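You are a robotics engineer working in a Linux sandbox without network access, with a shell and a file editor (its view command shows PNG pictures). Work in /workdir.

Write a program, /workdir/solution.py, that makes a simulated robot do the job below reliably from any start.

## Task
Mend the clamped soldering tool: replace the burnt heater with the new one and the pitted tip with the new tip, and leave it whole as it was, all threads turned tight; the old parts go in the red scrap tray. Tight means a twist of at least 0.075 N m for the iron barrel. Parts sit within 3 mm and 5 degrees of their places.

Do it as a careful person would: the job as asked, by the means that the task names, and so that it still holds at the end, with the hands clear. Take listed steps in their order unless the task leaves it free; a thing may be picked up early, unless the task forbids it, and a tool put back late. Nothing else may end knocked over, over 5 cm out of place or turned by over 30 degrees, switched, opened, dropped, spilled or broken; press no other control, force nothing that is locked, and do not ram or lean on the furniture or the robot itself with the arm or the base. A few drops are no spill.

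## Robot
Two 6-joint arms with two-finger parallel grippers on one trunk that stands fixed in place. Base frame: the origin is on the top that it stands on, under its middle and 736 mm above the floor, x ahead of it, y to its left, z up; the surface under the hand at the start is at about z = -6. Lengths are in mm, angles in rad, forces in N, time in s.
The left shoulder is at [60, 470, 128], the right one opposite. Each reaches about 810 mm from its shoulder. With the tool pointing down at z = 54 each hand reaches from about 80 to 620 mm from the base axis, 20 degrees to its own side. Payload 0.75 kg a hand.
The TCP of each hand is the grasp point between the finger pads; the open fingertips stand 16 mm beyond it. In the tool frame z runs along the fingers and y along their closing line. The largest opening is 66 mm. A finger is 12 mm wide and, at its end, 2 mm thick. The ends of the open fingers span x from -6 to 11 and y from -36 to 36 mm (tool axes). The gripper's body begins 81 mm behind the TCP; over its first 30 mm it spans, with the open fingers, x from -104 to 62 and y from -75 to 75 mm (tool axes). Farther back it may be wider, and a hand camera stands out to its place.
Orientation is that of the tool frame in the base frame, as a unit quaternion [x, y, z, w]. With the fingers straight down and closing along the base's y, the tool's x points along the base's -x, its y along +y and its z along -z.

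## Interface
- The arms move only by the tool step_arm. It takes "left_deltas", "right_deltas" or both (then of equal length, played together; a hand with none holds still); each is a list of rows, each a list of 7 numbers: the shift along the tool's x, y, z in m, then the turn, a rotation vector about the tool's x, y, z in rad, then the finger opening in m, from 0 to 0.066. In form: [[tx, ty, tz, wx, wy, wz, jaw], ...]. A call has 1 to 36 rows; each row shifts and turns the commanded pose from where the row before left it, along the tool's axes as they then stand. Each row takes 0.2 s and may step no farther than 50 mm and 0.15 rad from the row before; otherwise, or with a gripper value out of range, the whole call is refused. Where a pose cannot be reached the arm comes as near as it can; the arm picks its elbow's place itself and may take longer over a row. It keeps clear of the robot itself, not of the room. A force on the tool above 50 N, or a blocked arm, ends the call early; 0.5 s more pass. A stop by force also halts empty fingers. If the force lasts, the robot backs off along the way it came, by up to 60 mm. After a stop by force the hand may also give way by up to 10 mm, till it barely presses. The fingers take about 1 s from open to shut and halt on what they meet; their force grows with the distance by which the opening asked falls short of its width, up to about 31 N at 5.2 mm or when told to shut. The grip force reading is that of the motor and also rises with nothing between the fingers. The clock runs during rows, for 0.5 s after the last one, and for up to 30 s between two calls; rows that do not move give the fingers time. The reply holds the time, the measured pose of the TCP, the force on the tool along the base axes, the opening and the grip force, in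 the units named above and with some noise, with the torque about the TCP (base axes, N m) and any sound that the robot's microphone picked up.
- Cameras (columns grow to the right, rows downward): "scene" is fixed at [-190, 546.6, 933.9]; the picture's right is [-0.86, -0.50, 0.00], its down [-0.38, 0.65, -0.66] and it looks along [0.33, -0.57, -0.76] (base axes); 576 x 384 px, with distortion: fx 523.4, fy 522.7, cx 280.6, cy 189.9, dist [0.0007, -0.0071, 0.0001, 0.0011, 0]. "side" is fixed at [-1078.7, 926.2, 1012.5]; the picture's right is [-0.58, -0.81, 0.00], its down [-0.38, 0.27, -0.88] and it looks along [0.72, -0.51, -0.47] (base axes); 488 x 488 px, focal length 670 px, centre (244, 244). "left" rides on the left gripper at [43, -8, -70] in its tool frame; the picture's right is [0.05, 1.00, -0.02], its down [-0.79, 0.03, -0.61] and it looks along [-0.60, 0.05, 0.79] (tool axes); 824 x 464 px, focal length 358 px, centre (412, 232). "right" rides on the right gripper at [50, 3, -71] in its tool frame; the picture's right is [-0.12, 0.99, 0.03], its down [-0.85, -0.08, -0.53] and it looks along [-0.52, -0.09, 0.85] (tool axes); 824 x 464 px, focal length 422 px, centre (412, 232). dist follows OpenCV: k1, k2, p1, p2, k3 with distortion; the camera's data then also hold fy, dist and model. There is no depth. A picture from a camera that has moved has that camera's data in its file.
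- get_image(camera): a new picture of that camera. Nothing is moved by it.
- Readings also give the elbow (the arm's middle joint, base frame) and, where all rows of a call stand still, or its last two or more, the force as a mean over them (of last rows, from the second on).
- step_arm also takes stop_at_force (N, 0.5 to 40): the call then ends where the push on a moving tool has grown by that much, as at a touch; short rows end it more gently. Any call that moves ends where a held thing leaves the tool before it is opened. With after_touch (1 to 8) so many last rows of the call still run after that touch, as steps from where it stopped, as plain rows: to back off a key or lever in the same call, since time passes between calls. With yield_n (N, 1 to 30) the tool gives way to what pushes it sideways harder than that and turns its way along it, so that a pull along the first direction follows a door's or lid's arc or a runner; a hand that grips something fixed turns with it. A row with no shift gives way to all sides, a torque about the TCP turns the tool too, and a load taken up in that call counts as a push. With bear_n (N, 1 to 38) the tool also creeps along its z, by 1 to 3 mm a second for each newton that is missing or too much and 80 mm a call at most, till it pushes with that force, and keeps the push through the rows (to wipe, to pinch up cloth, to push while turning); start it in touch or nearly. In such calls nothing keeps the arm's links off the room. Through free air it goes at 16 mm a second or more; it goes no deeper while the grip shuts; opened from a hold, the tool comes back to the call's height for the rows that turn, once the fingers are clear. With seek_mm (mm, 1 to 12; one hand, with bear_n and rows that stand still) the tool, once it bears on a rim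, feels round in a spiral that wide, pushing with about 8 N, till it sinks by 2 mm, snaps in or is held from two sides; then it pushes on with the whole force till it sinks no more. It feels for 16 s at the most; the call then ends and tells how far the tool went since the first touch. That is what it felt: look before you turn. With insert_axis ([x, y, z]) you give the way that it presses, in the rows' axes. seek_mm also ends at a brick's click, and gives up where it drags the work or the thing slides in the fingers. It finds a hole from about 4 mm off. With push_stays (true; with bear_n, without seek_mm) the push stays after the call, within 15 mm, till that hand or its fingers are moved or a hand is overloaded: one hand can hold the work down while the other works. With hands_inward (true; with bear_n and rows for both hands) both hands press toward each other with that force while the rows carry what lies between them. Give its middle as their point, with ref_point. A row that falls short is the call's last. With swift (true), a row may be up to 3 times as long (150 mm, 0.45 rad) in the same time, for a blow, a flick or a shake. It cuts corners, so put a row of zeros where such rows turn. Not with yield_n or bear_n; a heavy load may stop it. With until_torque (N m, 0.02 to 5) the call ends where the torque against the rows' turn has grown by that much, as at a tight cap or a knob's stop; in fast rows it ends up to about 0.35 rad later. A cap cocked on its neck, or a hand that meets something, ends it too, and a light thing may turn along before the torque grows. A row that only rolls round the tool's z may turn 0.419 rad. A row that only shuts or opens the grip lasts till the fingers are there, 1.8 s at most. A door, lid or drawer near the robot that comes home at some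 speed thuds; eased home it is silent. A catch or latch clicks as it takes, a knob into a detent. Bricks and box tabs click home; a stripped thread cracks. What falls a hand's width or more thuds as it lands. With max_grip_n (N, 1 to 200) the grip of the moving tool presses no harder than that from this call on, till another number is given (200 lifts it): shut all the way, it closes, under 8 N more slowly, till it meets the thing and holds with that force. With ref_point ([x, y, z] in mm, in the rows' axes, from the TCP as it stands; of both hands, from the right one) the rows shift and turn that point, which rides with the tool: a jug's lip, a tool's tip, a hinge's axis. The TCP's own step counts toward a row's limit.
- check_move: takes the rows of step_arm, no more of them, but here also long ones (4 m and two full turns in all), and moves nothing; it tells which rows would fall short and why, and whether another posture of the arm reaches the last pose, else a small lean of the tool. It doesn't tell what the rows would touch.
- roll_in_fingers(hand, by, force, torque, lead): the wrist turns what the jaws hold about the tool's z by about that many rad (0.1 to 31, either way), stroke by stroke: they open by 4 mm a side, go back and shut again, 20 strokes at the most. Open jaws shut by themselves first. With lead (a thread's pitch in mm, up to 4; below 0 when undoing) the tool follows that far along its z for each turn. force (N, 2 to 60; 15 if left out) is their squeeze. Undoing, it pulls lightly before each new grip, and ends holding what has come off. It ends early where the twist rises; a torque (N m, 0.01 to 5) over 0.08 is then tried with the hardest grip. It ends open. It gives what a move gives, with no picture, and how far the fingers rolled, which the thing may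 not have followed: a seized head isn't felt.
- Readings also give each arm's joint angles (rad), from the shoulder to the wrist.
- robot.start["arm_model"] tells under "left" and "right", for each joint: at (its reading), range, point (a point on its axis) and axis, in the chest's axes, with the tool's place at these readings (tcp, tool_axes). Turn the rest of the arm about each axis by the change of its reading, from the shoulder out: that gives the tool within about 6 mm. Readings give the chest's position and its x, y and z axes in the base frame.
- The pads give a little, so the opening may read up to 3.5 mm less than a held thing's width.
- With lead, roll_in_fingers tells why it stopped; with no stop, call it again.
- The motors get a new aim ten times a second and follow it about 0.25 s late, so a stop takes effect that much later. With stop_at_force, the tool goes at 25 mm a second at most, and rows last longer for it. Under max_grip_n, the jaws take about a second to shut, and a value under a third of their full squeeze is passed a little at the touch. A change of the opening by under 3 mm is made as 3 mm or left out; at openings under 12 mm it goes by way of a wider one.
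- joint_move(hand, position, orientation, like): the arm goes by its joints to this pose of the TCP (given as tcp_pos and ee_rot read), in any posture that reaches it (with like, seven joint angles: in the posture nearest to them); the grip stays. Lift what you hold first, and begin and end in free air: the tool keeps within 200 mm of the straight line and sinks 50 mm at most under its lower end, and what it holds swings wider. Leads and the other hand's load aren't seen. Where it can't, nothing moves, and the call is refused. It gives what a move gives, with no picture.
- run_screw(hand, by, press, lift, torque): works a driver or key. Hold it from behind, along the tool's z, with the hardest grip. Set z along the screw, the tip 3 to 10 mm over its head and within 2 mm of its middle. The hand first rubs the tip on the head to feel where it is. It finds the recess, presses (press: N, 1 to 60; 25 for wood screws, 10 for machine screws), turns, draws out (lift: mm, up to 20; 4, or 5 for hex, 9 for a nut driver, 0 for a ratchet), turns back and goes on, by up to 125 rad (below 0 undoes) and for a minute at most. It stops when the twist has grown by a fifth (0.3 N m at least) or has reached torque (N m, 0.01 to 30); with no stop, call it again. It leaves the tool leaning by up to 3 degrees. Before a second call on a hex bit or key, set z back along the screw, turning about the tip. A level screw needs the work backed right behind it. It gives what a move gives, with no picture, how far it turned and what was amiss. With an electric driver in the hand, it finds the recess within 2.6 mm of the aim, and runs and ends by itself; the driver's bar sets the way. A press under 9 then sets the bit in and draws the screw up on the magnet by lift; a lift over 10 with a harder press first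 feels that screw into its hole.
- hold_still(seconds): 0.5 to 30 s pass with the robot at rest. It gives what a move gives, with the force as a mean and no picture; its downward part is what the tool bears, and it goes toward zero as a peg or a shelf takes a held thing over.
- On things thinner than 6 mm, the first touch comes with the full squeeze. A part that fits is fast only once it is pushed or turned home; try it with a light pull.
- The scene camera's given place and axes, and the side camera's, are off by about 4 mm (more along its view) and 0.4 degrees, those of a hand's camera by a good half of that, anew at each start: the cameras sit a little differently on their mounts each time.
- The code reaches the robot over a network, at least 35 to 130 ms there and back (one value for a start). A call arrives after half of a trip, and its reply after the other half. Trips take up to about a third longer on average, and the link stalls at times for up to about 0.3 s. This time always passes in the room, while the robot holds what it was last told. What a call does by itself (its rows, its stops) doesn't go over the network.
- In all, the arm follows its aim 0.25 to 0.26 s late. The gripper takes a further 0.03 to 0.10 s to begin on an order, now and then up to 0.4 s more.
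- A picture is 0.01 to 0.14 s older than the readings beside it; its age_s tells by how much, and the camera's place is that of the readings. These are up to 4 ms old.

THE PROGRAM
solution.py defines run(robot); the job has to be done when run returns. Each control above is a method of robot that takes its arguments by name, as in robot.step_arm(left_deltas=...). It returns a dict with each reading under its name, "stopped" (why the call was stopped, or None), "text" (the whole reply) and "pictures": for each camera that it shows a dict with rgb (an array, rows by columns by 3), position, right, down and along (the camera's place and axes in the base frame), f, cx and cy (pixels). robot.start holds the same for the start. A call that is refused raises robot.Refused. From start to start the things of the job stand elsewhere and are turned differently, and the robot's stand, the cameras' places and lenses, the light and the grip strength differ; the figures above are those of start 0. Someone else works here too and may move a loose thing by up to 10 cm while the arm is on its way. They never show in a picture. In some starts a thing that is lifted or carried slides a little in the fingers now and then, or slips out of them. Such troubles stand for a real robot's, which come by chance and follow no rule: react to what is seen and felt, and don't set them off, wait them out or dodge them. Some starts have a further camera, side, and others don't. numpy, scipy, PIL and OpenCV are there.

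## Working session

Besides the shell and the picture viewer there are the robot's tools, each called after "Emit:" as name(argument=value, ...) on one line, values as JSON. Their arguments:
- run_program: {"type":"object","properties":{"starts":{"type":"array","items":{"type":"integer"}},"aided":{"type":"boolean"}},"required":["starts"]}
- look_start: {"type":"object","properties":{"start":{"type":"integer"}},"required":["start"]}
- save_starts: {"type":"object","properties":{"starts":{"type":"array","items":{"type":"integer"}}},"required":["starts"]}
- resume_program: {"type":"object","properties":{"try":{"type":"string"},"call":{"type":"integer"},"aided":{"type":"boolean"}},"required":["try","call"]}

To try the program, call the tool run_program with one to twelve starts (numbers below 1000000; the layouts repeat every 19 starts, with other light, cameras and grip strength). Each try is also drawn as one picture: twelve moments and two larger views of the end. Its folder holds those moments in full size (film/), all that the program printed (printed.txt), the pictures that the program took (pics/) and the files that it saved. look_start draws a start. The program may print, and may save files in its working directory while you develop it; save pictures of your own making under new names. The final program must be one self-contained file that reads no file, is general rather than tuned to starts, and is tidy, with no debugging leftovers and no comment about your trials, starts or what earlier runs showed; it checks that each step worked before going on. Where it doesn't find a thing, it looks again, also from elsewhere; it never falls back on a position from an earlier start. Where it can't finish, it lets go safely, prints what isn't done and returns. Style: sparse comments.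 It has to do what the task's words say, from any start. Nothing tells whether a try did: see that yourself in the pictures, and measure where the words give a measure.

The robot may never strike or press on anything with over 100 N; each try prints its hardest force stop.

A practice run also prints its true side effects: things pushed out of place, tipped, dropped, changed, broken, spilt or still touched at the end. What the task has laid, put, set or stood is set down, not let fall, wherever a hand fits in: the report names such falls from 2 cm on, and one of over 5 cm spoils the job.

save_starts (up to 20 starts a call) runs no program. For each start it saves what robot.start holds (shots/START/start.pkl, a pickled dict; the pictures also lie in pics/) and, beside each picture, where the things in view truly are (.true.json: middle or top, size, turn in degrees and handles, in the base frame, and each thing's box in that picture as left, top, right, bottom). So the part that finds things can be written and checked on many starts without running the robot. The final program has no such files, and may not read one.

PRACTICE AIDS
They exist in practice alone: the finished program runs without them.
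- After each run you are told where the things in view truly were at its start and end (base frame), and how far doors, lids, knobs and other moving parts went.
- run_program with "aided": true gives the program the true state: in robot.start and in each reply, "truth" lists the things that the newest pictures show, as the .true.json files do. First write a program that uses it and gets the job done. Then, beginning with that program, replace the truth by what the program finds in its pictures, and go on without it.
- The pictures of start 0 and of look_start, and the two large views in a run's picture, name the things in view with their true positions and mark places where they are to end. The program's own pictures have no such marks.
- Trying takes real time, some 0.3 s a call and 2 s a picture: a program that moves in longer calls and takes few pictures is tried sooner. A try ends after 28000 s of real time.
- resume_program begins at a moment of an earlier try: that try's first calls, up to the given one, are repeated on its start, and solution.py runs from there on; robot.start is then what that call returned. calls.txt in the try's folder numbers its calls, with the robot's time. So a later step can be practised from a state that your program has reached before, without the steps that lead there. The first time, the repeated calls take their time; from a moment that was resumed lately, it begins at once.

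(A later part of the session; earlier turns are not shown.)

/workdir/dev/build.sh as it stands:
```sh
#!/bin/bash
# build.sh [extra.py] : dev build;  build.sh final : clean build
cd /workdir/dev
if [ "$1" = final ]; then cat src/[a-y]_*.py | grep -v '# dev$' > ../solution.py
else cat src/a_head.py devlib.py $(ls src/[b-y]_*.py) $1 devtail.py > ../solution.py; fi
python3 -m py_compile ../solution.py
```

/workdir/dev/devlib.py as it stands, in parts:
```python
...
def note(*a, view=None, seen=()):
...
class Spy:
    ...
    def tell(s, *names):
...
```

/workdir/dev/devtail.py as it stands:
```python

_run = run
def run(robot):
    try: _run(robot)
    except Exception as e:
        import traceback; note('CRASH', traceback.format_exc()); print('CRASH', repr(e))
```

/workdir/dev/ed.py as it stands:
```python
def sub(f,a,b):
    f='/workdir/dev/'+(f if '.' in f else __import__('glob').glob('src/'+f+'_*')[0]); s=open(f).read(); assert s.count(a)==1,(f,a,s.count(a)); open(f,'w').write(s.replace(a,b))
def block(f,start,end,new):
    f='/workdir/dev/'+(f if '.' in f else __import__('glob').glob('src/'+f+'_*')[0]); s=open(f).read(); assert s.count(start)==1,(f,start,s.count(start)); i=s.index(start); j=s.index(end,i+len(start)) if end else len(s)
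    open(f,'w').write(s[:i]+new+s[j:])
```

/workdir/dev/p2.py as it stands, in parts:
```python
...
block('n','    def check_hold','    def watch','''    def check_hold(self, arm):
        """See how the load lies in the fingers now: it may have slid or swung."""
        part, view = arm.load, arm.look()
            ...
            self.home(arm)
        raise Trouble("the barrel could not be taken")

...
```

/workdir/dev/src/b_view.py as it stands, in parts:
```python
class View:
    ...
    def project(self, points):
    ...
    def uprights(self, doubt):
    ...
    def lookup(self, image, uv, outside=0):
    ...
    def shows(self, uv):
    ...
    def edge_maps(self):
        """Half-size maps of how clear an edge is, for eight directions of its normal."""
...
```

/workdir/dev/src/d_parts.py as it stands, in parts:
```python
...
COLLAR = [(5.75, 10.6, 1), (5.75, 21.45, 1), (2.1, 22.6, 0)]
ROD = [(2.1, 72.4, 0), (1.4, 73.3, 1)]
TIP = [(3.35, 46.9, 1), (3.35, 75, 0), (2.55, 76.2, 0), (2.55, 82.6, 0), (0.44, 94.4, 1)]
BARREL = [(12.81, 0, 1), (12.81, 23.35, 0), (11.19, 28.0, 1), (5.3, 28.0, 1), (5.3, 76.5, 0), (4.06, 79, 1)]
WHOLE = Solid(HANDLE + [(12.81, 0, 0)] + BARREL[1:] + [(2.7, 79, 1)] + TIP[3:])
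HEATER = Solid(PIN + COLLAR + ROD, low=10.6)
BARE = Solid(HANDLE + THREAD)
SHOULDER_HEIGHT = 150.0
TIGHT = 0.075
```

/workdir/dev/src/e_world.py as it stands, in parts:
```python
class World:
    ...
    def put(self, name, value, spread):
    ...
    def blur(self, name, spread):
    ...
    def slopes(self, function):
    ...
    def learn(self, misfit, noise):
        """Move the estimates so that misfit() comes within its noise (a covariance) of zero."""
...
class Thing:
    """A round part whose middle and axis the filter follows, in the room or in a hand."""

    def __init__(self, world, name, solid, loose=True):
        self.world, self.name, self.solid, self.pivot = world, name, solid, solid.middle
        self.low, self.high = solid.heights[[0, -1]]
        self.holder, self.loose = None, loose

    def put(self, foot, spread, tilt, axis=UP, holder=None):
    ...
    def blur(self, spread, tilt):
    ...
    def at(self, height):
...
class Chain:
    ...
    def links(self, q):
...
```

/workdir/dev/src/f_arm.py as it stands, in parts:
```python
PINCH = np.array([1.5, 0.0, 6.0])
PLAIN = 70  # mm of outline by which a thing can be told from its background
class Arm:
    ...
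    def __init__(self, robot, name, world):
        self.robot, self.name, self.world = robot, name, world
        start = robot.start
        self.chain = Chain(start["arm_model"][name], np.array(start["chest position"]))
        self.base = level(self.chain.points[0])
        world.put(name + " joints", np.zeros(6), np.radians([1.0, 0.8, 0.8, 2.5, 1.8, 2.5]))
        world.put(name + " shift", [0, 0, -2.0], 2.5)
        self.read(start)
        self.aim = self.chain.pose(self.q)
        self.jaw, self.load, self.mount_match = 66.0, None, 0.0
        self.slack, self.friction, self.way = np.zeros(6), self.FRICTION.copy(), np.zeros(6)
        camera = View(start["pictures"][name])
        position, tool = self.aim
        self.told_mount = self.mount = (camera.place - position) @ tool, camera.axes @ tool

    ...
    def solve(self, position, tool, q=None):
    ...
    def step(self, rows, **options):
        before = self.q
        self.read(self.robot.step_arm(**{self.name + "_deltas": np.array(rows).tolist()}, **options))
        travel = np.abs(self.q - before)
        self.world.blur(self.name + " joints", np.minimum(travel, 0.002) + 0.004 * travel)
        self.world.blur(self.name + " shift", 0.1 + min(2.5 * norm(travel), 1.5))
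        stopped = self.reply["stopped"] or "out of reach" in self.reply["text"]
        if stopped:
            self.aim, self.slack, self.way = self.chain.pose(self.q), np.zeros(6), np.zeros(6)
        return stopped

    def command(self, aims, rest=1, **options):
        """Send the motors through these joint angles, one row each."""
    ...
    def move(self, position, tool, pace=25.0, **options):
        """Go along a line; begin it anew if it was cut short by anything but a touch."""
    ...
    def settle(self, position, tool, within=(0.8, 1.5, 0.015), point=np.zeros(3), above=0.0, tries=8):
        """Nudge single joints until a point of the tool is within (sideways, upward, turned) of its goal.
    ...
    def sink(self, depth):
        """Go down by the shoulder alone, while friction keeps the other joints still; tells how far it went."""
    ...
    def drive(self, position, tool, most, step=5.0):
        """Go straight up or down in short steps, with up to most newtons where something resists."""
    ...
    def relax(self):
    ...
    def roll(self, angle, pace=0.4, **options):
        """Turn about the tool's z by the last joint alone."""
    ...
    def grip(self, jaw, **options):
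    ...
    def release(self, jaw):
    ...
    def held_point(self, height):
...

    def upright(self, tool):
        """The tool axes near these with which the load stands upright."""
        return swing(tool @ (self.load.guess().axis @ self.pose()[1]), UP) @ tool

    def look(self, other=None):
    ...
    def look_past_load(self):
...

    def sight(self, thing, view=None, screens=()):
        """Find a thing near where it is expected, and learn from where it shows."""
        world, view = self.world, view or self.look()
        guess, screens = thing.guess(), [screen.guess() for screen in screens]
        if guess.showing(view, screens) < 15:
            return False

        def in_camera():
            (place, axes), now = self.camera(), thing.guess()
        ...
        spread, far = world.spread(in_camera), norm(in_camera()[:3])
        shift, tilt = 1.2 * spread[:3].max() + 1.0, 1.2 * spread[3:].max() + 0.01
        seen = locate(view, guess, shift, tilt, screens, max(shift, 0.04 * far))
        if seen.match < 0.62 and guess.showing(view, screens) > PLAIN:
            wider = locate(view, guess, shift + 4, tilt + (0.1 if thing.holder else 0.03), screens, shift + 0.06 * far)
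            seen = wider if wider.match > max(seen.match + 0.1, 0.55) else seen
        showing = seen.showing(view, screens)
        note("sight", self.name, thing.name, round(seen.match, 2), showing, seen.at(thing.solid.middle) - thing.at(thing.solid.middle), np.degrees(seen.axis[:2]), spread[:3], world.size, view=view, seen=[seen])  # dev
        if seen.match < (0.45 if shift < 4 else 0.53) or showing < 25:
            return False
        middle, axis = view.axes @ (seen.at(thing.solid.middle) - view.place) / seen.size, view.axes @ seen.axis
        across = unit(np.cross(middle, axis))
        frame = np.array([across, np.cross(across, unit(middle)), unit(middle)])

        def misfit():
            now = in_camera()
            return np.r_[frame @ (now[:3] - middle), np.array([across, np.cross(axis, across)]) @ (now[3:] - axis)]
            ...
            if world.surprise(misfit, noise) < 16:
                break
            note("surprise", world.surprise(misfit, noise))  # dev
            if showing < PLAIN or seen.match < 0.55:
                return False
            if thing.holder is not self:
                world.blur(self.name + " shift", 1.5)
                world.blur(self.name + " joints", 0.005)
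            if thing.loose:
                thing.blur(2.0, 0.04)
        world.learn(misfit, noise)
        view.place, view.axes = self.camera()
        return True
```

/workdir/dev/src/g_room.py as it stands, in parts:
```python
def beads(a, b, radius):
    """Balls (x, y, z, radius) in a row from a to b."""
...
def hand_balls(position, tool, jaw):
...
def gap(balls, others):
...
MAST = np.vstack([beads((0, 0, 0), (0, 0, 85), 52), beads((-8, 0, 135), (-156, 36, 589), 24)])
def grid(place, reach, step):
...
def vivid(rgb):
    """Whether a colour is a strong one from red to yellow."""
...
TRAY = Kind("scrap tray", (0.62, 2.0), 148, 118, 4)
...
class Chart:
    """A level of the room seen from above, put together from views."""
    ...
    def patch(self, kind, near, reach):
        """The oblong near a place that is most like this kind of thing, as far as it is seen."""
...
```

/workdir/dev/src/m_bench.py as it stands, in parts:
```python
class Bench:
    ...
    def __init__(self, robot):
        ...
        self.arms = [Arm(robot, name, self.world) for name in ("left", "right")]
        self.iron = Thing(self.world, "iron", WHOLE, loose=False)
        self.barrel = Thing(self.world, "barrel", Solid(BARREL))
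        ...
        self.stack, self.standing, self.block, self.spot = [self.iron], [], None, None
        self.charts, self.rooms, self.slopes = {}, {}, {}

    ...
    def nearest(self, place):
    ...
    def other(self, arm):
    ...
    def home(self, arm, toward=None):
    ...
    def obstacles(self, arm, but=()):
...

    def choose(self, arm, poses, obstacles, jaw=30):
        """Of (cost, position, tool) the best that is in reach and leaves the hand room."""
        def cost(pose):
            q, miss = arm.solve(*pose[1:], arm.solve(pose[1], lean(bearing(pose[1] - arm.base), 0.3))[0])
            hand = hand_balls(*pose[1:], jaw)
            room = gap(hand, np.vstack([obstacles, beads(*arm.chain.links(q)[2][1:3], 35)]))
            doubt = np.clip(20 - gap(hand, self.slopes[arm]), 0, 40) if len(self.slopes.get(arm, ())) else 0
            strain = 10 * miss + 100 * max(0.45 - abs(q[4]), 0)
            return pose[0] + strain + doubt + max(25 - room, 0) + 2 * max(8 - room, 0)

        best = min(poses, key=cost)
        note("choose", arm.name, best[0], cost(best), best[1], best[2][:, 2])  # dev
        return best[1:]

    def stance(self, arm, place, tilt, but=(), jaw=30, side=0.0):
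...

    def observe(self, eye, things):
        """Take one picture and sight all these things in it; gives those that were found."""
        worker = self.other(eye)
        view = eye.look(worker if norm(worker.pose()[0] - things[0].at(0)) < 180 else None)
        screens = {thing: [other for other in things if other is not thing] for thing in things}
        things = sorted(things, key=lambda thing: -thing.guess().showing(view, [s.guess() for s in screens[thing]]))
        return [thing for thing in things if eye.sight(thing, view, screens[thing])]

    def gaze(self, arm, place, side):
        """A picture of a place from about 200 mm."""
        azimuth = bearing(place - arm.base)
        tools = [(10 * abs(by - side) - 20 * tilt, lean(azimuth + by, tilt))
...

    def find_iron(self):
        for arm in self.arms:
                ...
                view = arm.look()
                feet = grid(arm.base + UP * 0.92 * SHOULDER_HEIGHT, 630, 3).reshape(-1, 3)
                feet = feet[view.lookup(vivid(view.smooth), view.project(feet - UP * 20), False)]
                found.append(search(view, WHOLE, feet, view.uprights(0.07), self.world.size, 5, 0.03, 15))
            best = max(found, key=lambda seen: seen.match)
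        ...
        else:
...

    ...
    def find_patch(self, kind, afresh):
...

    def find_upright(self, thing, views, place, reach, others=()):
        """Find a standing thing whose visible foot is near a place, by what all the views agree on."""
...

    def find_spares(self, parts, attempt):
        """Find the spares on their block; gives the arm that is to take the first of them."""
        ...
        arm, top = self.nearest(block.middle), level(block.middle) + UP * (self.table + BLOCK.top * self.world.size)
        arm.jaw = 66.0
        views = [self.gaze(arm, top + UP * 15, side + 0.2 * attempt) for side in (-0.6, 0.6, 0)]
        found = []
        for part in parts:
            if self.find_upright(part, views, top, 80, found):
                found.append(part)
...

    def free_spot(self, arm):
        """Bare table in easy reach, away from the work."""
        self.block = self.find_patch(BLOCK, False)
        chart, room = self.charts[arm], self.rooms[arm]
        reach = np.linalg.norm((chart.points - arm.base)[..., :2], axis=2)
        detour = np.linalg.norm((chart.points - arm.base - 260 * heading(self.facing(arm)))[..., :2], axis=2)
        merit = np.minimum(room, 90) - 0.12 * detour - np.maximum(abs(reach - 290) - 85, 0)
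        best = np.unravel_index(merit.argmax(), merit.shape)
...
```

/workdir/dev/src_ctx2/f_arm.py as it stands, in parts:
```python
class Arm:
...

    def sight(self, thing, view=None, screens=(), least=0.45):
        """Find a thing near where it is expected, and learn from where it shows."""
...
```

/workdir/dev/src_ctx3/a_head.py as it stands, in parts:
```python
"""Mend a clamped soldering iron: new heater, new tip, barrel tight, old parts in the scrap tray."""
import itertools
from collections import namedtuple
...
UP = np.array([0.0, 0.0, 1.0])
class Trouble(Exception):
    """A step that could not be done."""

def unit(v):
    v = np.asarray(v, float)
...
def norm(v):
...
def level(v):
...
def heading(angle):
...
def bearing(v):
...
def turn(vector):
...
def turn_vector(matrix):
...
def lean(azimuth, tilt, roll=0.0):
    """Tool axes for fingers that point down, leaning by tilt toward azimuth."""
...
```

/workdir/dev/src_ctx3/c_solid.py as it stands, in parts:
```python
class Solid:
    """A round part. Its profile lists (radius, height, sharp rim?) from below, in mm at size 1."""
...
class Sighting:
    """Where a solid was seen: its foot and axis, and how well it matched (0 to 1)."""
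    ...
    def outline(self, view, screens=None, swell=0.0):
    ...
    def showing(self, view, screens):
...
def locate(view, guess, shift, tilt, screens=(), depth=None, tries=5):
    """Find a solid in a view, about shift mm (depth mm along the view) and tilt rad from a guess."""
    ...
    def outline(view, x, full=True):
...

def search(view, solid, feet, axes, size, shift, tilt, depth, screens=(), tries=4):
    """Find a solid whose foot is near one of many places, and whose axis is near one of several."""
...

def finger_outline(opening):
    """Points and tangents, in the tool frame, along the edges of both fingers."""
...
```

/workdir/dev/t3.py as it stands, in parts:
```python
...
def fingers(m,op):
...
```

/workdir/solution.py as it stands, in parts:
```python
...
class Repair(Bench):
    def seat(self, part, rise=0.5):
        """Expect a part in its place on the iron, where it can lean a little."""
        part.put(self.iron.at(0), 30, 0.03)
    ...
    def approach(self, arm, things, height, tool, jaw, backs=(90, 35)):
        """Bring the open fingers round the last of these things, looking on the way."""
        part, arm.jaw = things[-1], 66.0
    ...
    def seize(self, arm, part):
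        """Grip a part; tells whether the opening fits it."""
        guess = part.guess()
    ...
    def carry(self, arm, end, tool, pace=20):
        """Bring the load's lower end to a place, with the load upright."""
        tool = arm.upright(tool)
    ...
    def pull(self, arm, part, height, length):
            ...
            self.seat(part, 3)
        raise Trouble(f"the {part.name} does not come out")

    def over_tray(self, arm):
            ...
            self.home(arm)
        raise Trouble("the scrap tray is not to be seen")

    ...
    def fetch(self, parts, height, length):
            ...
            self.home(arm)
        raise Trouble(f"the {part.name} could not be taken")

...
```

View /workdir/dev/m0.png

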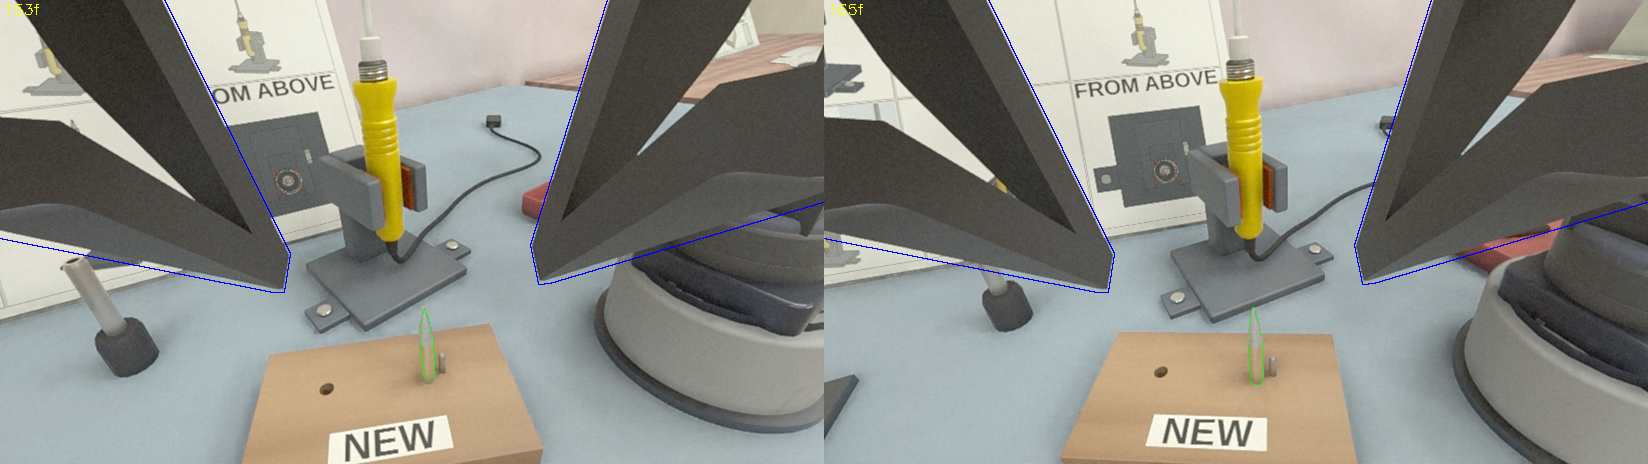

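```bash
cd /workdir/dev && cat > p6.py <<'E'
from ed import *
sub('a','''def unit(v):''','''class Slipped(Exception):
    """A part has slipped from the fingers."""


def unit(v):''')
# search by middles
block('c','def search(view','def finger_outline','''def search(view, solid, middles, axes, size, shift, tilt, depth, screens=(), tries=4):
    """Find a solid whose middle is near one of many places, and whose axis is near one of several."""
    maps, middles = np.array(view.edge_maps()), middles[view.shows(view.project(middles))]
    r, h, _, sign = (solid.sides[::2 * (len(solid.sides) // 90) + 1] - (0, solid.middle, 0, 0)).T
    scores = np.zeros((len(axes), len(middles)))
    for score, axis in zip(scores, axes):
        side = unit(np.cross(axis, view.place - middles))[:, None]
        uv = view.project(middles[:, None] + size * (h[:, None] * axis + (r * sign)[:, None] * side))
        along = view.project(middles + axis) - view.project(middles)
        bins = np.round(np.arctan2(along[:, 1], along[:, 0]) * 8 / np.pi + 4).astype(int) % 8
        for k in set(bins):
            score[bins == k] = view.lookup(maps[k], uv[bins == k] / 2, 0.1).mean(1)
    best = Sighting(solid, np.zeros(3), UP, size)
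    for _ in range(tries if len(middles) else 0):
        i, j = np.unravel_index(scores.argmax(), scores.shape)
        guess = Sighting(solid, middles[j] - axes[i] * solid.middle * size, axes[i], size)
        seen = locate(view, guess, shift, tilt, screens, depth, 2)
        uv, _, facing = seen.outline(view, screens)
        seen.match *= min(1.0, 1.25 * view.shows(uv[facing]).sum() / (facing.sum() + 1))
        best = max(best, seen, key=lambda sighting: sighting.match)
        scores[np.ix_(np.dot(axes, axes[i]) > 0, np.linalg.norm(middles - middles[j], axis=1) < 3 * shift)] = 0
    return best


''')
sub('e','''    def __init__(self, world, name, solid, loose=True):
        self.world, self.name, self.solid, self.pivot = world, name, solid, solid.middle
        self.low, self.high = solid.heights[[0, -1]]
        self.holder, self.loose = None, loose
''','''    def __init__(self, world, name, solid, grip=None, depth=0):
        """It is gripped at the height grip, and is free of its seat once it has been lifted by depth."""
        self.world, self.name, self.solid, self.pivot = world, name, solid, solid.middle
        self.low, self.high = solid.heights[[0, -1]]
        self.holder, self.grip, self.depth = None, grip, depth
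''')
sub('f','if thing.loose:','if thing.grip:')
sub('f','def sight(self, thing, view=None, screens=()):','def sight(self, thing, view=None, screens=(), least=0.45):')
sub('f','seen.match < (0.45 if shift < 4 else 0.53) or','seen.match < least or')
sub('f','''        return stopped

    def command''','''        if self.load and self.opening < 0.6 * self.width:
            raise Slipped(f"the {self.load.name} slips from the fingers")
        return stopped

    def command''')
sub('f','self.jaw, self.load, self.mount_match = 66.0, None, 0.0','self.jaw, self.load, self.width, self.mount_match = 66.0, None, 0.0, 0.0')
sub('f','''    def upright(self, tool):''','''    def slant(self):
        """The tool's tilt with which the load stands upright."""
        x, _, z = self.load.guess().axis @ self.pose()[1]
        return float(np.arctan2(-x, -z))

    def upright(self, tool):''')
block('m','        self.iron = Thing(','        self.charts, self.rooms','''        self.iron = Thing(self.world, "iron", WHOLE)
        self.barrel = Thing(self.world, "barrel", Solid(BARREL), 19)
        self.old_heater = Thing(self.world, "burnt heater", HEATER, 36, 11)
        self.old_tip = Thing(self.world, "pitted tip", Solid(TIP), 62, 28)
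        self.heater = Thing(self.world, "new heater", HEATER, 45, 11)
        self.tip = Thing(self.world, "new tip", Solid(TIP), 74, 18)
        self.stack, self.standing, self.lying, self.lost = [self.iron], [], [], None
        self.block = self.tray = self.spot = None
''')
sub('m','''    def choose(self, arm, poses, obstacles, jaw=30):
        """Of (cost, position, tool) the best that is in reach and leaves the hand room."""
        def cost(pose):
            q, miss = arm.solve(*pose[1:], arm.solve(pose[1], lean(bearing(pose[1] - arm.base), 0.3))[0])
            hand = hand_balls(*pose[1:], jaw)
            room = gap(hand, np.vstack([obstacles, beads(*arm.chain.links(q)[2][1:3], 35)]))
            doubt = np.clip(20 - gap(hand, self.slopes[arm]), 0, 40) if len(self.slopes.get(arm, ())) else 0
            strain = 10 * miss + 100 * max(0.45 - abs(q[4]), 0)
            return pose[0] + strain + doubt + max(25 - room, 0) + 2 * max(8 - room, 0)

        best = min(poses, key=cost)
        note("choose", arm.name, best[0], cost(best), best[1], best[2][:, 2])  # dev
''','''    def cost(self, arm, position, tool, obstacles, jaw):
        """Zero for a pose that is in easy reach and leaves the hand room."""
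        q, miss = arm.solve(position, tool, arm.solve(position, lean(bearing(position - arm.base), 0.3))[0])
        hand = hand_balls(position, tool, jaw)
        room = gap(hand, np.vstack([obstacles, beads(*arm.chain.links(q)[2][1:3], 35)]))
        doubt = np.clip(20 - gap(hand, self.slopes[arm]), 0, 40) if len(self.slopes.get(arm, ())) else 0
        return 10 * miss + 100 * max(0.45 - abs(q[4]), 0) + doubt + max(25 - room, 0) + 2 * max(8 - room, 0)

    def choose(self, arm, poses, obstacles, jaw=30):
        """The best of these poses, each given as (extra cost, position, tool)."""
        best = min(poses, key=lambda pose: pose[0] + self.cost(arm, *pose[1:], obstacles, jaw))
        note("choose", arm.name, best[0], self.cost(arm, *best[1:], obstacles, jaw), best[1], best[2][:, 2])  # dev
''')
block('m','    def observe(self','    def gaze','''    def observe(self, eye, things):
        """Take one picture and sight all these things in it, the plainest first; gives those that were found."""
        worker, found = self.other(eye), []
        view = eye.look(worker if norm(worker.pose()[0] - things[0].at(0)) < 180 else None)
        screens = {thing: [other for other in things if other is not thing] for thing in things}
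        things = sorted(things, key=lambda thing: -thing.guess().showing(view, [s.guess() for s in screens[thing]]))
        for least in (0.58, 0.42):
            found += [thing for thing in things if thing not in found and eye.sight(thing, view, screens[thing], least)]
        return found

''')
sub('m','''                feet = grid(arm.base + UP * 0.92 * SHOULDER_HEIGHT, 630, 3).reshape(-1, 3)
                feet = feet[view.lookup(vivid(view.smooth), view.project(feet - UP * 20), False)]
                found.append(search(view, WHOLE, feet, view''','''                feet = grid(arm.base + UP * 0.92 * SHOULDER_HEIGHT, 630, 3).reshape(-1, 3)
                middles = feet[view.lookup(vivid(view.smooth), view.project(feet - UP * 20), False)] + UP * WHOLE.middle
                found.append(search(view, WHOLE, middles, view''')
block('m','    def find_upright(self','    def find_spares','''    def find(self, thing, views, place, reach, others=(), upright=True):
        """Find a thing that stands or lies on a surface near a place, by what the views agree on."""
        size, screens, solid = self.world.size, [other.guess() for other in others], thing.solid
        middles = grid(place, reach, 1.5 if upright else 2).reshape(-1, 3)
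        for screen in screens:
            middles = middles[np.linalg.norm((middles - screen.at(screen.solid.middle))[:, :2], axis=1) > 18 * upright]
        middles = middles + UP * size * (solid.middle - solid.lowest if upright else 0.8 * solid.radii.max())
        found = []
        for view in views:
            axes = view.uprights(0.04) if upright else [heading(angle) for angle in np.arange(72) * np.pi / 36]
            seen = search(view, solid, middles, axes, size, 2, 0.02, 6 if upright else 10, screens, 6 if upright else 14)
            shift, tilt = (3, 0.02) if upright else (4, 0.04)
            matches = sorted(locate(other, seen, shift, tilt, screens, tries=2).match for other in views)
            found.append((np.mean(matches[-2:]) + 0.2 * matches[0], seen))
            note("find", upright, thing.name, np.array(matches), seen.at(solid.middle), seen.axis, view=view, seen=[seen])  # dev
        merit, seen = max(found, key=lambda entry: entry[0])
        self.forget(thing)
        if merit > (0.55 if upright else 0.7):
            axis = UP if upright else unit(level(seen.axis))
            thing.put(seen.at(thing.pivot) - axis * thing.pivot * size, 4, 0.01 if upright else 0.05, axis)
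            (self.standing if upright else self.lying).append(thing)
        return thing in self.standing + self.lying

    def forget(self, thing):
        for things in (self.stack, self.standing, self.lying):
            if thing in things:
                things.remove(thing)

''')
sub('m','self.find_upright(part, views, top, 80, found)','self.find(part, views, top, 80, found)')
sub('m','''        chart, room = self.charts[arm], self.rooms[arm]
''','''        chart, room = self.charts[arm], self.rooms[arm]
        for thing in self.standing:
            room = np.minimum(room, np.linalg.norm((chart.points - thing.at(0))[..., :2], axis=2) - 30)
''')
E
python3 p6.py; cat > src/n_job.py <<'E'
class Handling(Bench):
    """Taking parts up and setting them down."""

    def seat(self, part, rise=0.5):
        """Expect a part in its place on the iron, where it can lean a little."""
        part.put(self.iron.at(0), 30, 0.03)
        self.world.learn(lambda: part.at(7) - self.iron.at(7), np.diag([0.3, 0.3, rise]) ** 2)
        self.forget(part)
        self.stack.append(part)

    def rise(self, part):
        return float((part.at(0) - self.iron.at(0))[2])

    def approach(self, arm, things, height, tool, jaw, backs=(90, 35)):
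        """Bring the open fingers round the last of these things, looking on the way."""
        part, arm.jaw = things[-1], 66.0
        for back in backs:
            arm.move(part.at(height) - tool @ (PINCH + UP * back), tool)
            if part not in self.observe(arm, things):
                return False
            arm.jaw = jaw
        arm.move(part.at(height) - tool @ PINCH, tool, 8)
        for _ in range(3):
            self.observe(arm, things)
            before = arm.pose()[0]
            if arm.settle(part.at(height), tool, (0.9, 1.5, 0.02), PINCH, tries=5) and norm(arm.pose()[0] - before) < 3:
                break
        return True

    def back_off(self, arm, jaw, back=70):
        position, tool = arm.pose()
        arm.release(jaw)
        arm.move(position - tool[:, 2] * back, tool, 12)

    def seize(self, arm, part):
        """Grip a part; tells whether the opening fits it."""
        guess = part.guess()
        arm.grip(0, max_grip_n=200)
        note("seize", part.name, arm.opening)  # dev
        position, tool = arm.pose()
        height = (position + tool @ PINCH - guess.foot) @ guess.axis / guess.size
        width = 2 * guess.size * np.interp(height - 5, part.solid.heights, part.solid.radii)
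        if not 0.8 * width - 1.2 < arm.opening < width + 1.5:
            return False
        part.put(guess.foot, 0.7, 0.015, guess.axis, arm)
        if part in self.lying:
            part.blur(3.0, 0.08)
            self.world.learn(lambda: np.array([arm.held_point(h)[1] for h in (0, 80)]), 0.2 * np.eye(2))
        arm.load, arm.width = part, arm.opening
        return True

    def draw_out(self, arm, depth, clear):
        part, (position, tool) = arm.load, arm.pose()
        if not arm.drive(position + UP * depth, tool, 32):
            return False
        self.forget(part)
        part.solid = Solid(part.solid.profile)
        arm.move(position + UP * clear, tool, 10)
        self.check_hold(arm)
        self.home(arm)
        return True

    def check_hold(self, arm):
        """See how the load lies in the fingers now: it may have slid or swung."""
        part, view = arm.load, arm.look()
        part.blur((0.5, 0.2, 0.5), (0.015, 0.005, 0.015))
        if arm.sight(part, view, self.stack):
            return True
        (position, tool), guess, screens = arm.pose(), part.guess(), [thing.guess() for thing in self.stack]
        pinch = position + tool @ PINCH
        poses = [(guess.at(by), guess.axis) for by in (-18, -12, -6, 6, 12)]
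        poses += [(pinch + spin @ (guess.foot - pinch), spin @ guess.axis)
                  for spin in (turn(tool[:, 1] * by) for by in np.arange(-5, 6) * 0.16)]
        best = max((locate(view, Sighting(part.solid, *pose, guess.size), 3, 0.05, screens, tries=3) for pose in poses),
                   key=lambda seen: seen.match)
        note("swung", best.match, best.axis @ tool, view=view, seen=[best])  # dev
        if best.match < 0.55 or best.showing(view, screens) < PLAIN:
            return False
        part.put(best.foot, 2.0, 0.05, best.axis, arm)
        return arm.sight(part, view, self.stack)

    def watch(self, arm, height, worker=()):
        """Put a hand where its camera sees the iron level, clear of the worker's poses and from another side."""
        place, facing = self.iron.at(height), worker[0][1][:, 1] if worker else UP
        poses = [(0.2 * back - 12 * abs(heading(self.facing(arm) + by) @ facing) + 4 * abs(by),
                  place - heading(self.facing(arm) + by) * back, lean(self.facing(arm) + by, 0.8))
                 for by in (-0.4, -0.2, 0, 0.2, 0.4) for back in (80, 110, 140, 170)]
        hands = [hand_balls(*pose, 30) + (0, 0, 0, 8) for pose in worker]
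        arm.jaw = 66.0
        arm.move(*self.choose(arm, poses, np.vstack([self.obstacles(arm)] + hands), 66))
        self.observe(arm, self.stack)

    def carry(self, arm, end, tool, pace=20):
        """Bring the load's lower end to a place, with the load upright."""
        tool = arm.upright(tool)
        arm.move(end - tool @ arm.held_point(arm.load.low), tool, pace)

    def pull(self, arm, part):
        """Take the top part off the iron."""
        for side in (0, 0.4, -0.4, 0):
            tool = self.stance(arm, part.at(part.grip), 0.9, self.stack, side=side)
            if self.approach(arm, self.stack, part.grip, tool, 40) and self.seize(arm, part):
                if self.draw_out(arm, part.depth, 50):
                    return arm
            self.back_off(arm, 40)
            self.seat(part, 3)
        raise Trouble(f"the {part.name} does not come out")

    def fetch(self, part):
        """Take a spare from its block."""
        parts = [part] + [self.tip] * (part is not self.tip)
        for attempt, side in enumerate((0, 0.5, -0.5, 0)):
            arm, found = self.find_spares(parts, attempt)
            if found:
                tool = self.stance(arm, part.at(part.grip), 0.5, [part], side=side)
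                if self.approach(arm, [t for t in parts[::-1] if t in self.standing], part.grip, tool, 30):
                    if self.seize(arm, part) and self.draw_out(arm, part.depth, 80):
                        return arm
                self.back_off(arm, 30)
                self.forget(part)
            self.home(arm)
        raise Trouble(f"the {part.name} could not be taken")

    def fetch_barrel(self):
        """Take the barrel from the table, wherever it stands by now."""
        part, place = self.barrel, self.barrel.at(0)
        for attempt in range(4):
            arm = self.nearest(place)
            if attempt:
                self.find(part, self.look_round(arm, place + UP * 65, 0.2 * attempt - 0.4), place, 130)
            if part in self.standing:
                place = part.at(0)
                tool = self.stance(arm, part.at(part.grip), 0.0, [part], jaw=50)
                if self.approach(arm, [part], part.grip, tool, 50, (110, 70, 30)):
                    if self.seize(arm, part) and self.draw_out(arm, 0, 100):
                        return arm
                self.back_off(arm, 55, 95)
                self.forget(part)
            self.home(arm)
        raise Trouble("the barrel could not be taken")

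    def pick_up(self, arms, part):
        """Take a lying part, with the tool slanted so that it can be held upright afterwards."""
        height, point = min(max(part.grip, 45), 66), np.array([0.0, 0.0, 13.0])
        azimuth = bearing(part.guess().axis)
        costs = {(arm, tilt): 40 * tilt + self.cost(arm, part.at(height) + UP * 12, lean(azimuth, tilt),
                                                   self.obstacles(arm), 30)
                 for arm in arms for tilt in (-0.6, -0.45, -0.3)}
        arm, tilt = min(costs, key=costs.get)
        note("pick", arm.name, tilt, list(costs.values()))  # dev
        tool, arm.jaw = lean(azimuth, tilt), 66.0
        arm.move(level(part.at(height)) + UP * (self.iron.at(100)[2] + 40), lean(azimuth, 0))
        for _ in range(3):
            for above in (90, 50, 25):
                arm.move(part.at(height) + UP * above - tool @ point, tool, 15)
                seen = self.observe(arm, [part])
                arm.jaw = 30.0
            if seen:
                arm.settle(part.at(height) + UP * 18, tool, (1.5, 4, 0.03), point, tries=4)
                arm.drive(part.at(height) - UP * 20 - tool @ point, tool, 0, 3)
                arm.relax()
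                if self.seize(arm, part) and self.draw_out(arm, 0, 240):
                    return arm
            arm.release(50)
        arm.move(arm.pose()[0] + UP * 240, lean(azimuth, 0))
        self.home(arm)
        raise Trouble(f"the {part.name} could not be picked up")

    def find_lost(self, part):
        """Find a part that has slipped: back on the iron, or standing or lying about."""
        place = level(part.at(part.pivot)) + UP * (self.table + 5)
        if norm(level(place - self.iron.at(0))) < 25:
            eye = self.nearest(place)
            self.watch(eye, 60)
            self.seat(part, 8)
            there = eye.sight(part, screens=self.stack[:-1], least=0.6)
            self.home(eye)
            if there:
                return
            self.forget(part)
        for spot in [place] + [place + 190 * heading(np.pi * i / 3) for i in range(6)]:
            for arm in sorted(self.arms, key=lambda arm: norm(spot - arm.base)):
                if 200 < norm(spot - arm.base) < 620:
                    views = self.look_round(arm, spot + UP * 40)
                    self.home(arm)
                    top = spot + UP * 15 * (part is not self.barrel)
                    if self.find(part, views, spot, 130, self.standing + self.lying, False):
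                        return
                    if spot is place and self.find(part, views, top, 50, self.standing):
                        return
        raise Trouble(f"the {part.name} has slipped and is not to be seen")

    def after_slip(self):
        arm = max(self.arms, key=lambda arm: arm.load is not None)
        part, (position, tool) = arm.load, arm.pose()
        arm.load, self.lost = None, part
        self.forget(part)
        part.put(part.at(part.pivot) - UP * part.pivot, 20, 0.01)
        arm.grip(0)
        if arm.opening > 1:
            arm.drive(position - UP * 60, tool, 0, 4)
        self.back_off(arm, 50, 100)
        self.home(arm)
        self.home(self.other(arm))

    def park(self, arm):
        """Stand the barrel on the table; tells whether it is seen standing there."""
        part, spot = arm.load, self.free_spot(arm)
        tool = self.stance(arm, spot + UP * 35, arm.slant())
        self.carry(arm, spot + UP * 90, tool, 30)
        self.check_hold(arm)
        self.carry(arm, spot + UP * 12, tool, 12)
        position, tool = arm.pose()
        arm.drive(position - UP * 30, tool, 0, 3)
        part.put(part.at(0), 2.0, 0.002)
        self.standing.append(part)
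        self.back_off(arm, 55, 95)
        stands = arm.sight(part)
        self.home(arm)
        return stands

    def lay(self, arm, spot, tool):
        """Lower a thin part until it touches, as flat as the hand can hold it, and let go."""
        part = arm.load
        self.check_hold(arm)
        middle = tool @ arm.held_point((part.low + part.high) / 2)
        lowest = min((tool @ point)[2] for point in (arm.held_point(part.low), arm.held_point(part.high), UP * 14))
        position = spot - level(middle) - UP * lowest
        arm.move(position + UP * 45, tool, 20)
        arm.move(position + UP * 12, tool, 10)
        arm.drive(position - UP * 10, tool, 0, 3)
        part.put(spot - UP * part.pivot, 10, 0.01)
        self.back_off(arm, 18, 100)

    def over_tray(self, arm):
        for afresh in (False, True, True):
            self.tray = self.find_patch(TRAY, afresh)
            for _ in range(4):
                middle, views = self.tray.middle, []
                tool = self.stance(arm, middle + UP * 12, -0.25)
                for by in (70, -40, 15):
                    arm.move(middle + UP * 160 - unit(level(tool[:, 0])) * by, tool, 30)
                    views.append(arm.look_past_load())
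                self.tray = Chart(views, middle, 240, 3).patch(TRAY, middle, 130)
                note("tray", self.tray, view=views[-1])  # dev
                if self.tray.match < 0.3:
                    break
                if norm(self.tray.middle - middle) < 20:
                    return level(self.tray.middle) + UP * (self.table + TRAY.top), tool
            self.home(arm)
        raise Trouble("the scrap tray is not to be seen")

    def in_tray(self, part):
        if not (self.tray and part in self.lying):
            return False
        way = part.at(part.pivot) - self.tray.middle
        return abs(way @ self.tray.along) < TRAY.length / 2 and abs(np.cross(way, self.tray.along)[2]) < TRAY.width / 2

    def let_go(self):
        """Set down what is still held, and take the hands away."""
        for arm in sorted(self.arms, key=lambda arm: arm.load is not None):
            try:
                position, tool = arm.pose()
                if not arm.load:
                    self.back_off(arm, 60, 100 * (position[2] < 280))
                elif not arm.drive(level(position) + UP * max(position[2], self.iron.at(135)[2]), tool, 12, 15):
                    self.back_off(arm, 50, 100)
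                self.home(arm)
                if arm.load is self.barrel:
                    self.park(arm)
                elif arm.load:
                    spot = self.free_spot(arm)
                    self.lay(arm, spot, self.stance(arm, spot + UP * 12, -0.25))
                    self.home(arm)
            except Slipped:
                self.after_slip()


E
cat > src/o_repair.py <<'E'
class Repair(Handling):
    def survey(self, arm):
        """Sight the iron and the load with both hands' cameras; tells whether the load was seen."""
        part = arm.load
        held = self.check_hold(arm)
        seen = [self.observe(eye, self.stack + [part]) for eye in (self.other(arm), arm)]
        note("offset", part.at(part.low) - self.iron.at(0), np.degrees(part.guess().axis[:2]), [len(s) for s in seen])  # dev
        return held or part in seen[0] + seen[1]

    def align(self, arm, mouth, tool, within):
        """Bring the load's lower end just over a height on the iron's top part."""
        part = arm.load
        for _ in range(6):
            if not self.survey(arm):
                return False
            before = part.at(part.low)
            done = arm.settle(self.stack[-1].at(mouth), arm.upright(tool), (within, 2.5, 0.03),
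                              arm.held_point(part.low), 4.5)
            if done and norm(part.at(part.low) - before) < 1 + within:
                break
        return True

    def over_iron(self, arm):
        """Tool axes about which the hand can turn the barrel clear of the mast, and axes with which
        its camera looks across the view of the other hand, which comes to watch."""
        def pose(roll, height=25):
            return self.iron.at(height), lean(self.facing(arm), 0, roll)

        def room(poses):
            return min(25, *(gap(hand_balls(*each, 40), MAST) for each in poses))

        eye, stroke, heights = self.other(arm), np.linspace(-1.5, 1.5, 16), (25, 80, 130)
        middle = max(np.arange(-11, 12) / 10, key=lambda roll: room(map(pose, roll + stroke)) - abs(roll))
        across = max(middle + stroke, key=lambda roll: room(pose(roll, height) for height in heights)
                     - 15 * abs(np.cos(self.facing(arm) - roll - self.facing(eye))))
        self.watch(eye, 70, [pose(across, height) for height in heights] + [pose(middle + by) for by in stroke[::3]])
        return pose(middle)[1], pose(across)[1]

    def regrip(self, arm, tool, roll, force):
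        arm.release(40)
        arm.roll(turn_vector(arm.pose()[1].T @ tool)[2] + roll)
        arm.settle(self.iron.at(20), tool @ turn(UP * roll), (0.9, 2.5, 0.02), PINCH)
        arm.grip(0, max_grip_n=force)

    def tip_shows(self, eye):
        view, heater = eye.look(self.other(eye)), self.stack[1].guess()
        tipped, bare = (locate(view, Sighting(Solid(profile, 10.6, 66), heater.foot, heater.axis, heater.size), 2, 0.02)
                        for profile in (COLLAR + [(2.1, 46.9, 0)] + TIP, COLLAR + ROD))
        note("tipped", tipped.match, bare.match, view=view, seen=[tipped])  # dev
        return tipped.match > bare.match

    def lift_off(self, arm, tool):
        """Lift the barrel in stages and centre it each time, since rubbing on the tip would drag that along."""
        self.carry(arm, self.iron.at(18), arm.pose()[1], 4)
        for attempt in range(4):
            for rise in (40, 36, 42) if attempt else (18, 31, 44):
                self.carry(arm, self.iron.at(rise), tool, 20 if rise == 18 else 8)
                for _ in range(2):
                    self.survey(arm)
                    arm.settle(self.iron.at(62), arm.upright(tool), (0.5, 3, 0.02), arm.held_point(62 - rise))
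            self.carry(arm, self.iron.at(72), tool, 5)
            self.survey(arm)
            if self.tip_shows(self.other(arm)):
                return self.carry(arm, self.iron.at(108), tool, 8)
        raise Trouble("the tip sticks in the barrel")

    def unscrew(self):
        arm = self.nearest(self.iron.at(0))
        tool, across = self.over_iron(arm)
        things = self.stack[:0:-1] + [self.iron]
        if not any(self.approach(arm, things, 20, tool, 50, (back, 70, 30)) for back in (112, 130, 100)):
            raise Trouble("lost sight of the iron")
        for stroke in range(16):
            self.regrip(arm, tool, 1.5, 200)
            arm.roll(-3.0)
            position, axes = arm.pose()
            if (stroke >= 4 or self.barrel in self.stack) and arm.drive(position + UP * 5, axes, 4, 3):
                break
        else:
            raise Trouble("the barrel does not come off")
        self.forget(self.barrel)
        self.barrel.put(self.iron.at(9), 2.0, 0.02, holder=arm)
        arm.load, arm.width = self.barrel, 22.0
        if self.iron.solid is WHOLE:
            self.iron.solid = BARE
            self.seat(self.old_heater)
            self.seat(self.old_tip)
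        self.lift_off(arm, across)
        self.survey(arm)
        self.home(self.other(arm))
        self.carry(arm, self.iron.at(112), across)
        self.carry(arm, self.iron.at(115) - heading(self.facing(arm)) * 60, across)
        self.home(arm)
        return arm

    def take(self, part, arms):
        """Take a part from wherever it is, if possible with one of these arms; gives the arm that holds it."""
        if part in self.lying:
            return self.pick_up(arms, part)
        if part is self.barrel:
            return self.unscrew() if self.iron.solid is WHOLE or part in self.stack else self.fetch_barrel()
        return self.pull(arms[0], part) if part in self.stack else self.fetch(part)

    def remove_barrel(self):
        if self.barrel not in self.standing and not self.park(self.take(self.barrel, self.arms)):
            self.lost = self.barrel
        return not self.lost

    def scrap(self, part, aside):
        if not self.in_tray(part):
            arm = self.take(part, [self.nearest(self.find_patch(TRAY, False).middle)])
            spot, tool = self.over_tray(arm)
            self.lay(arm, spot + tool[:, 1] * aside, tool)
            views = self.look_round(arm, spot + UP * 25)
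            self.home(arm)
            self.tray = Chart(views, self.tray.middle, 240, 3).patch(TRAY, spot, 130)
            if not self.find(part, views, level(self.tray.middle) + UP * spot[2], 70, self.lying, False):
                self.lost = part
            note("scrapped", self.in_tray(part), self.tray.match, part.at(part.pivot) - self.tray.middle)  # dev
        return self.in_tray(part)

    def insert(self, arm, mouth, tool, most):
        """Lower the load into or over the top of what stands on the iron; tells whether it went home."""
        part, seat = arm.load, self.stack[-1]
        self.carry(arm, seat.at(mouth) + UP * 11, tool, 10)
        if not self.align(arm, mouth, tool, 0.5):
            return False
        for _ in range(3):
            depth = (part.at(part.low) - seat.at(mouth - 5))[2]
            if depth < 2 or arm.sink(depth) < 1:
                break
        self.survey(arm)
        if norm(level(part.at(mouth) - seat.at(mouth))) > 3 or norm(level(part.at(part.low) - seat.at(mouth))) > 1.8:
            return False
        position, tool = arm.pose()
        if self.rise(part) > 15:
            arm.drive(position - UP * 8, tool, most)
        tool = arm.upright(tool)
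        arm.drive(self.iron.at(part.low - 4) - tool @ arm.held_point(part.low), tool, most)
        return self.survey(arm) and self.rise(part) < 2

    def fit(self, part, mouth, most):
        arm, lift = self.take(part, self.arms), mouth - part.low
        tool = self.stance(arm, self.iron.at(part.grip + lift), arm.slant(), self.stack, jaw=10)
        self.watch(self.other(arm), mouth, [(self.iron.at(part.grip + by), tool) for by in (0, lift + 20)])
        self.carry(arm, self.iron.at(mouth + 25) - 40 * unit(level(tool[:, 2])), tool)
        self.survey(arm)
        for _ in range(6):
            if self.insert(arm, mouth, tool, most):
                break
            position, axes = arm.pose()
            arm.drive(position + UP * (lift + 8 - self.rise(part)), axes, 32)
        else:
            raise Trouble(f"the {part.name} does not go in")
        arm.relax()
        arm.settle(self.iron.at(part.grip), arm.upright(tool), (1.0, 4, 0.04), arm.held_point(part.grip), tries=4)
        self.seat(part, 2)
        self.back_off(arm, 30)
        seen = [self.observe(eye, self.stack) for eye in self.arms]
        note("fitted", self.rise(part), np.degrees(part.guess().axis[:2]), [len(s) for s in seen]); self.robot.tell("new")  # dev
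        self.home(arm)
        self.home(self.other(arm))
        if part not in seen[0] + seen[1]:
            self.lost = part
        return not self.lost and self.rise(part) < 2

    def lower_barrel(self, arm, tool):
        """Lead the mouth of the barrel's sleeve down the tip; tells whether the barrel came down on the thread."""
        part, catches, nudge = self.barrel, 0, np.zeros(3)
        self.carry(arm, self.tip.at(104), tool, 10)
        if not self.align(arm, 96, tool, 1.2):
            return False
        for _ in range(20):
            upright = arm.upright(tool)
            goal = max([-2] + [stage for stage in (22, 40, 54, 72) if stage < self.rise(part) / self.world.size - 7])
            guide = self.tip if goal > 30 else self.iron
            free = arm.drive(guide.at(goal + 28) + nudge - upright @ arm.held_point(28), upright, 4, 6)
            catches = 0 if free else catches + 1
            if not self.survey(arm) or catches > 7:
                return False
            rise = self.rise(part) / self.world.size
            if rise < 7.5:
                return True
            if catches:
                position, axes = arm.pose()
                arm.move(position + UP * 4, axes, 3)
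                self.survey(arm)
                rise += 4
            guide = self.tip if rise > 45 else self.iron
            nudge = heading(2.4 * catches) * min(0.4 * catches, 1.3) * (catches > 1)
            arm.settle(guide.at(rise + 28) + nudge, arm.upright(tool), (0.6, 2.5, 0.025), arm.held_point(28))
        return False

    def put_on_barrel(self):
        arm = self.take(self.barrel, self.arms)
        if arm.opening < 15 or abs(arm.slant()) > 0.25:
            self.park(arm)
            arm = self.fetch_barrel()
        tool, across = self.over_iron(arm)
        self.carry(arm, self.tip.at(108) - 60 * heading(self.facing(arm)), across)
        self.survey(arm)
        for _ in range(3):
            if self.lower_barrel(arm, across):
                return arm, tool
            position, axes = arm.pose()
            arm.move(position + UP * (self.tip.at(108) - self.barrel.at(0))[2], axes, 5)
        raise Trouble("the barrel does not go over the tip")

    def tighten(self, arm):
        """Turn on in small steps; tells whether the twist rose well over what is asked, friction allowed for."""
        twists = []
        for _ in range(50):
            arm.roll(0.012)
            twists.append(arm.wrench[5])
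            if len(twists) > 2 and min(twists[-2:]) > 2.4 * TIGHT:
                note("twist", np.array(twists))  # dev
                return True
        note("twist", np.array(twists))  # dev
        return np.median(twists[-15:]) > 1.8 * TIGHT

    def screw(self):
        arm, tool = self.put_on_barrel()
        eye, part = self.other(arm), self.barrel
        self.seat(part, 4)
        for _ in range(4):
            for _ in range(8):
                self.regrip(arm, tool, -1.5, 18)
                if arm.roll(3.0, 0.25, until_torque=0.12):
                    break
                note("stroke", arm.wrench)  # dev
            self.regrip(arm, tool, -0.3, 200)
            tight = self.tighten(arm)
            arm.grip(50)
            arm.move(self.iron.at(125), tool, 10)
            self.seat(part, 4)
            down = len(self.observe(eye, [self.iron, part])) == 2 and self.rise(part) < 1.2
            note("gap", self.rise(part), tight, down); self.robot.tell("barrel")  # dev
            if tight and down:
                self.home(arm)
                self.home(eye)
                return True
            arm.move(self.iron.at(20) - tool @ PINCH, tool, 10)
            if tight:
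                self.regrip(arm, tool, 1.5, 200)
                arm.roll(-3.0)
        raise Trouble("the barrel does not turn down tight")

    def do(self, step, *arguments):
        """Repeat a step until it is seen to have worked."""
        for _ in range(5):
            if self.lost:
                part, self.lost = self.lost, None
                self.forget(part)
                self.find_lost(part)
            try:
                if step(*arguments):
                    return
            except Slipped:
                note("SLIPPED")  # dev
                self.after_slip()
        raise Trouble("it failed five times over")


def run(robot):
    robot = Spy(robot)  # dev
    job = Repair(robot)
    robot.arms = {a.name: a for a in job.arms}  # dev
    steps = [("taking off the barrel", job.remove_barrel),
             ("scrapping the pitted tip", job.scrap, job.old_tip, 18),
             ("scrapping the burnt heater", job.scrap, job.old_heater, -12),
             ("fitting the new heater", job.fit, job.heater, 10.6, 28),
             ("fitting the new tip", job.fit, job.tip, 73.3, 4),
             ("screwing on the barrel", job.screw)]
    try:
        job.find_iron()
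        while steps:
            job.do(*steps[0][1:])
            note("STEP", steps[0][0]); robot.tell("")  # dev
            steps.pop(0)
        print("The iron is mended.")
    except (Trouble, robot.Refused) as trouble:
        note("TROUBLE", trouble)  # dev
        print(f"Not done: {', '.join(step[0] for step in steps)} ({trouble}).")
        with contextlib.suppress(Trouble, robot.Refused):
            job.let_go()
E
python3 - <<'E'
from ed import *
sub('a','import itertools','import contextlib\nimport itertools')
block('m','    def gaze(self','    def find_iron','''    def look_round(self, arm, place, side=0.0):
        """Pictures of a place from three sides, and from about 200 mm."""
        azimuth, arm.jaw, views = bearing(place - arm.base), 66.0, []
        for wish in (side - 0.6, side + 0.6, side):
            tools = [(10 * abs(by - wish) - 20 * tilt, lean(azimuth + by, tilt))
                     for by in np.arange(-6, 7) * 0.2 for tilt in (0.0, -0.15, -0.3)]
            arm.move(*self.choose(arm, [(cost, place - tool @ (-101, 0, 76), tool) for cost, tool in tools],
                                  self.obstacles(arm), arm.jaw))
            views.append(arm.look())
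        return views

''')
sub('m','''        arm.jaw = 66.0
        views = [self.gaze(arm, top + UP * 15, side + 0.2 * attempt) for side in (-0.6, 0.6, 0)]
        found = []
''','''        views, found = self.look_round(arm, top + UP * 15, 0.2 * attempt), []
''')
sub('m','self.block = self.tray = self.spot = None','self.block = self.tray = None')
E
./build.sh && echo ok
```

```text
ok
```

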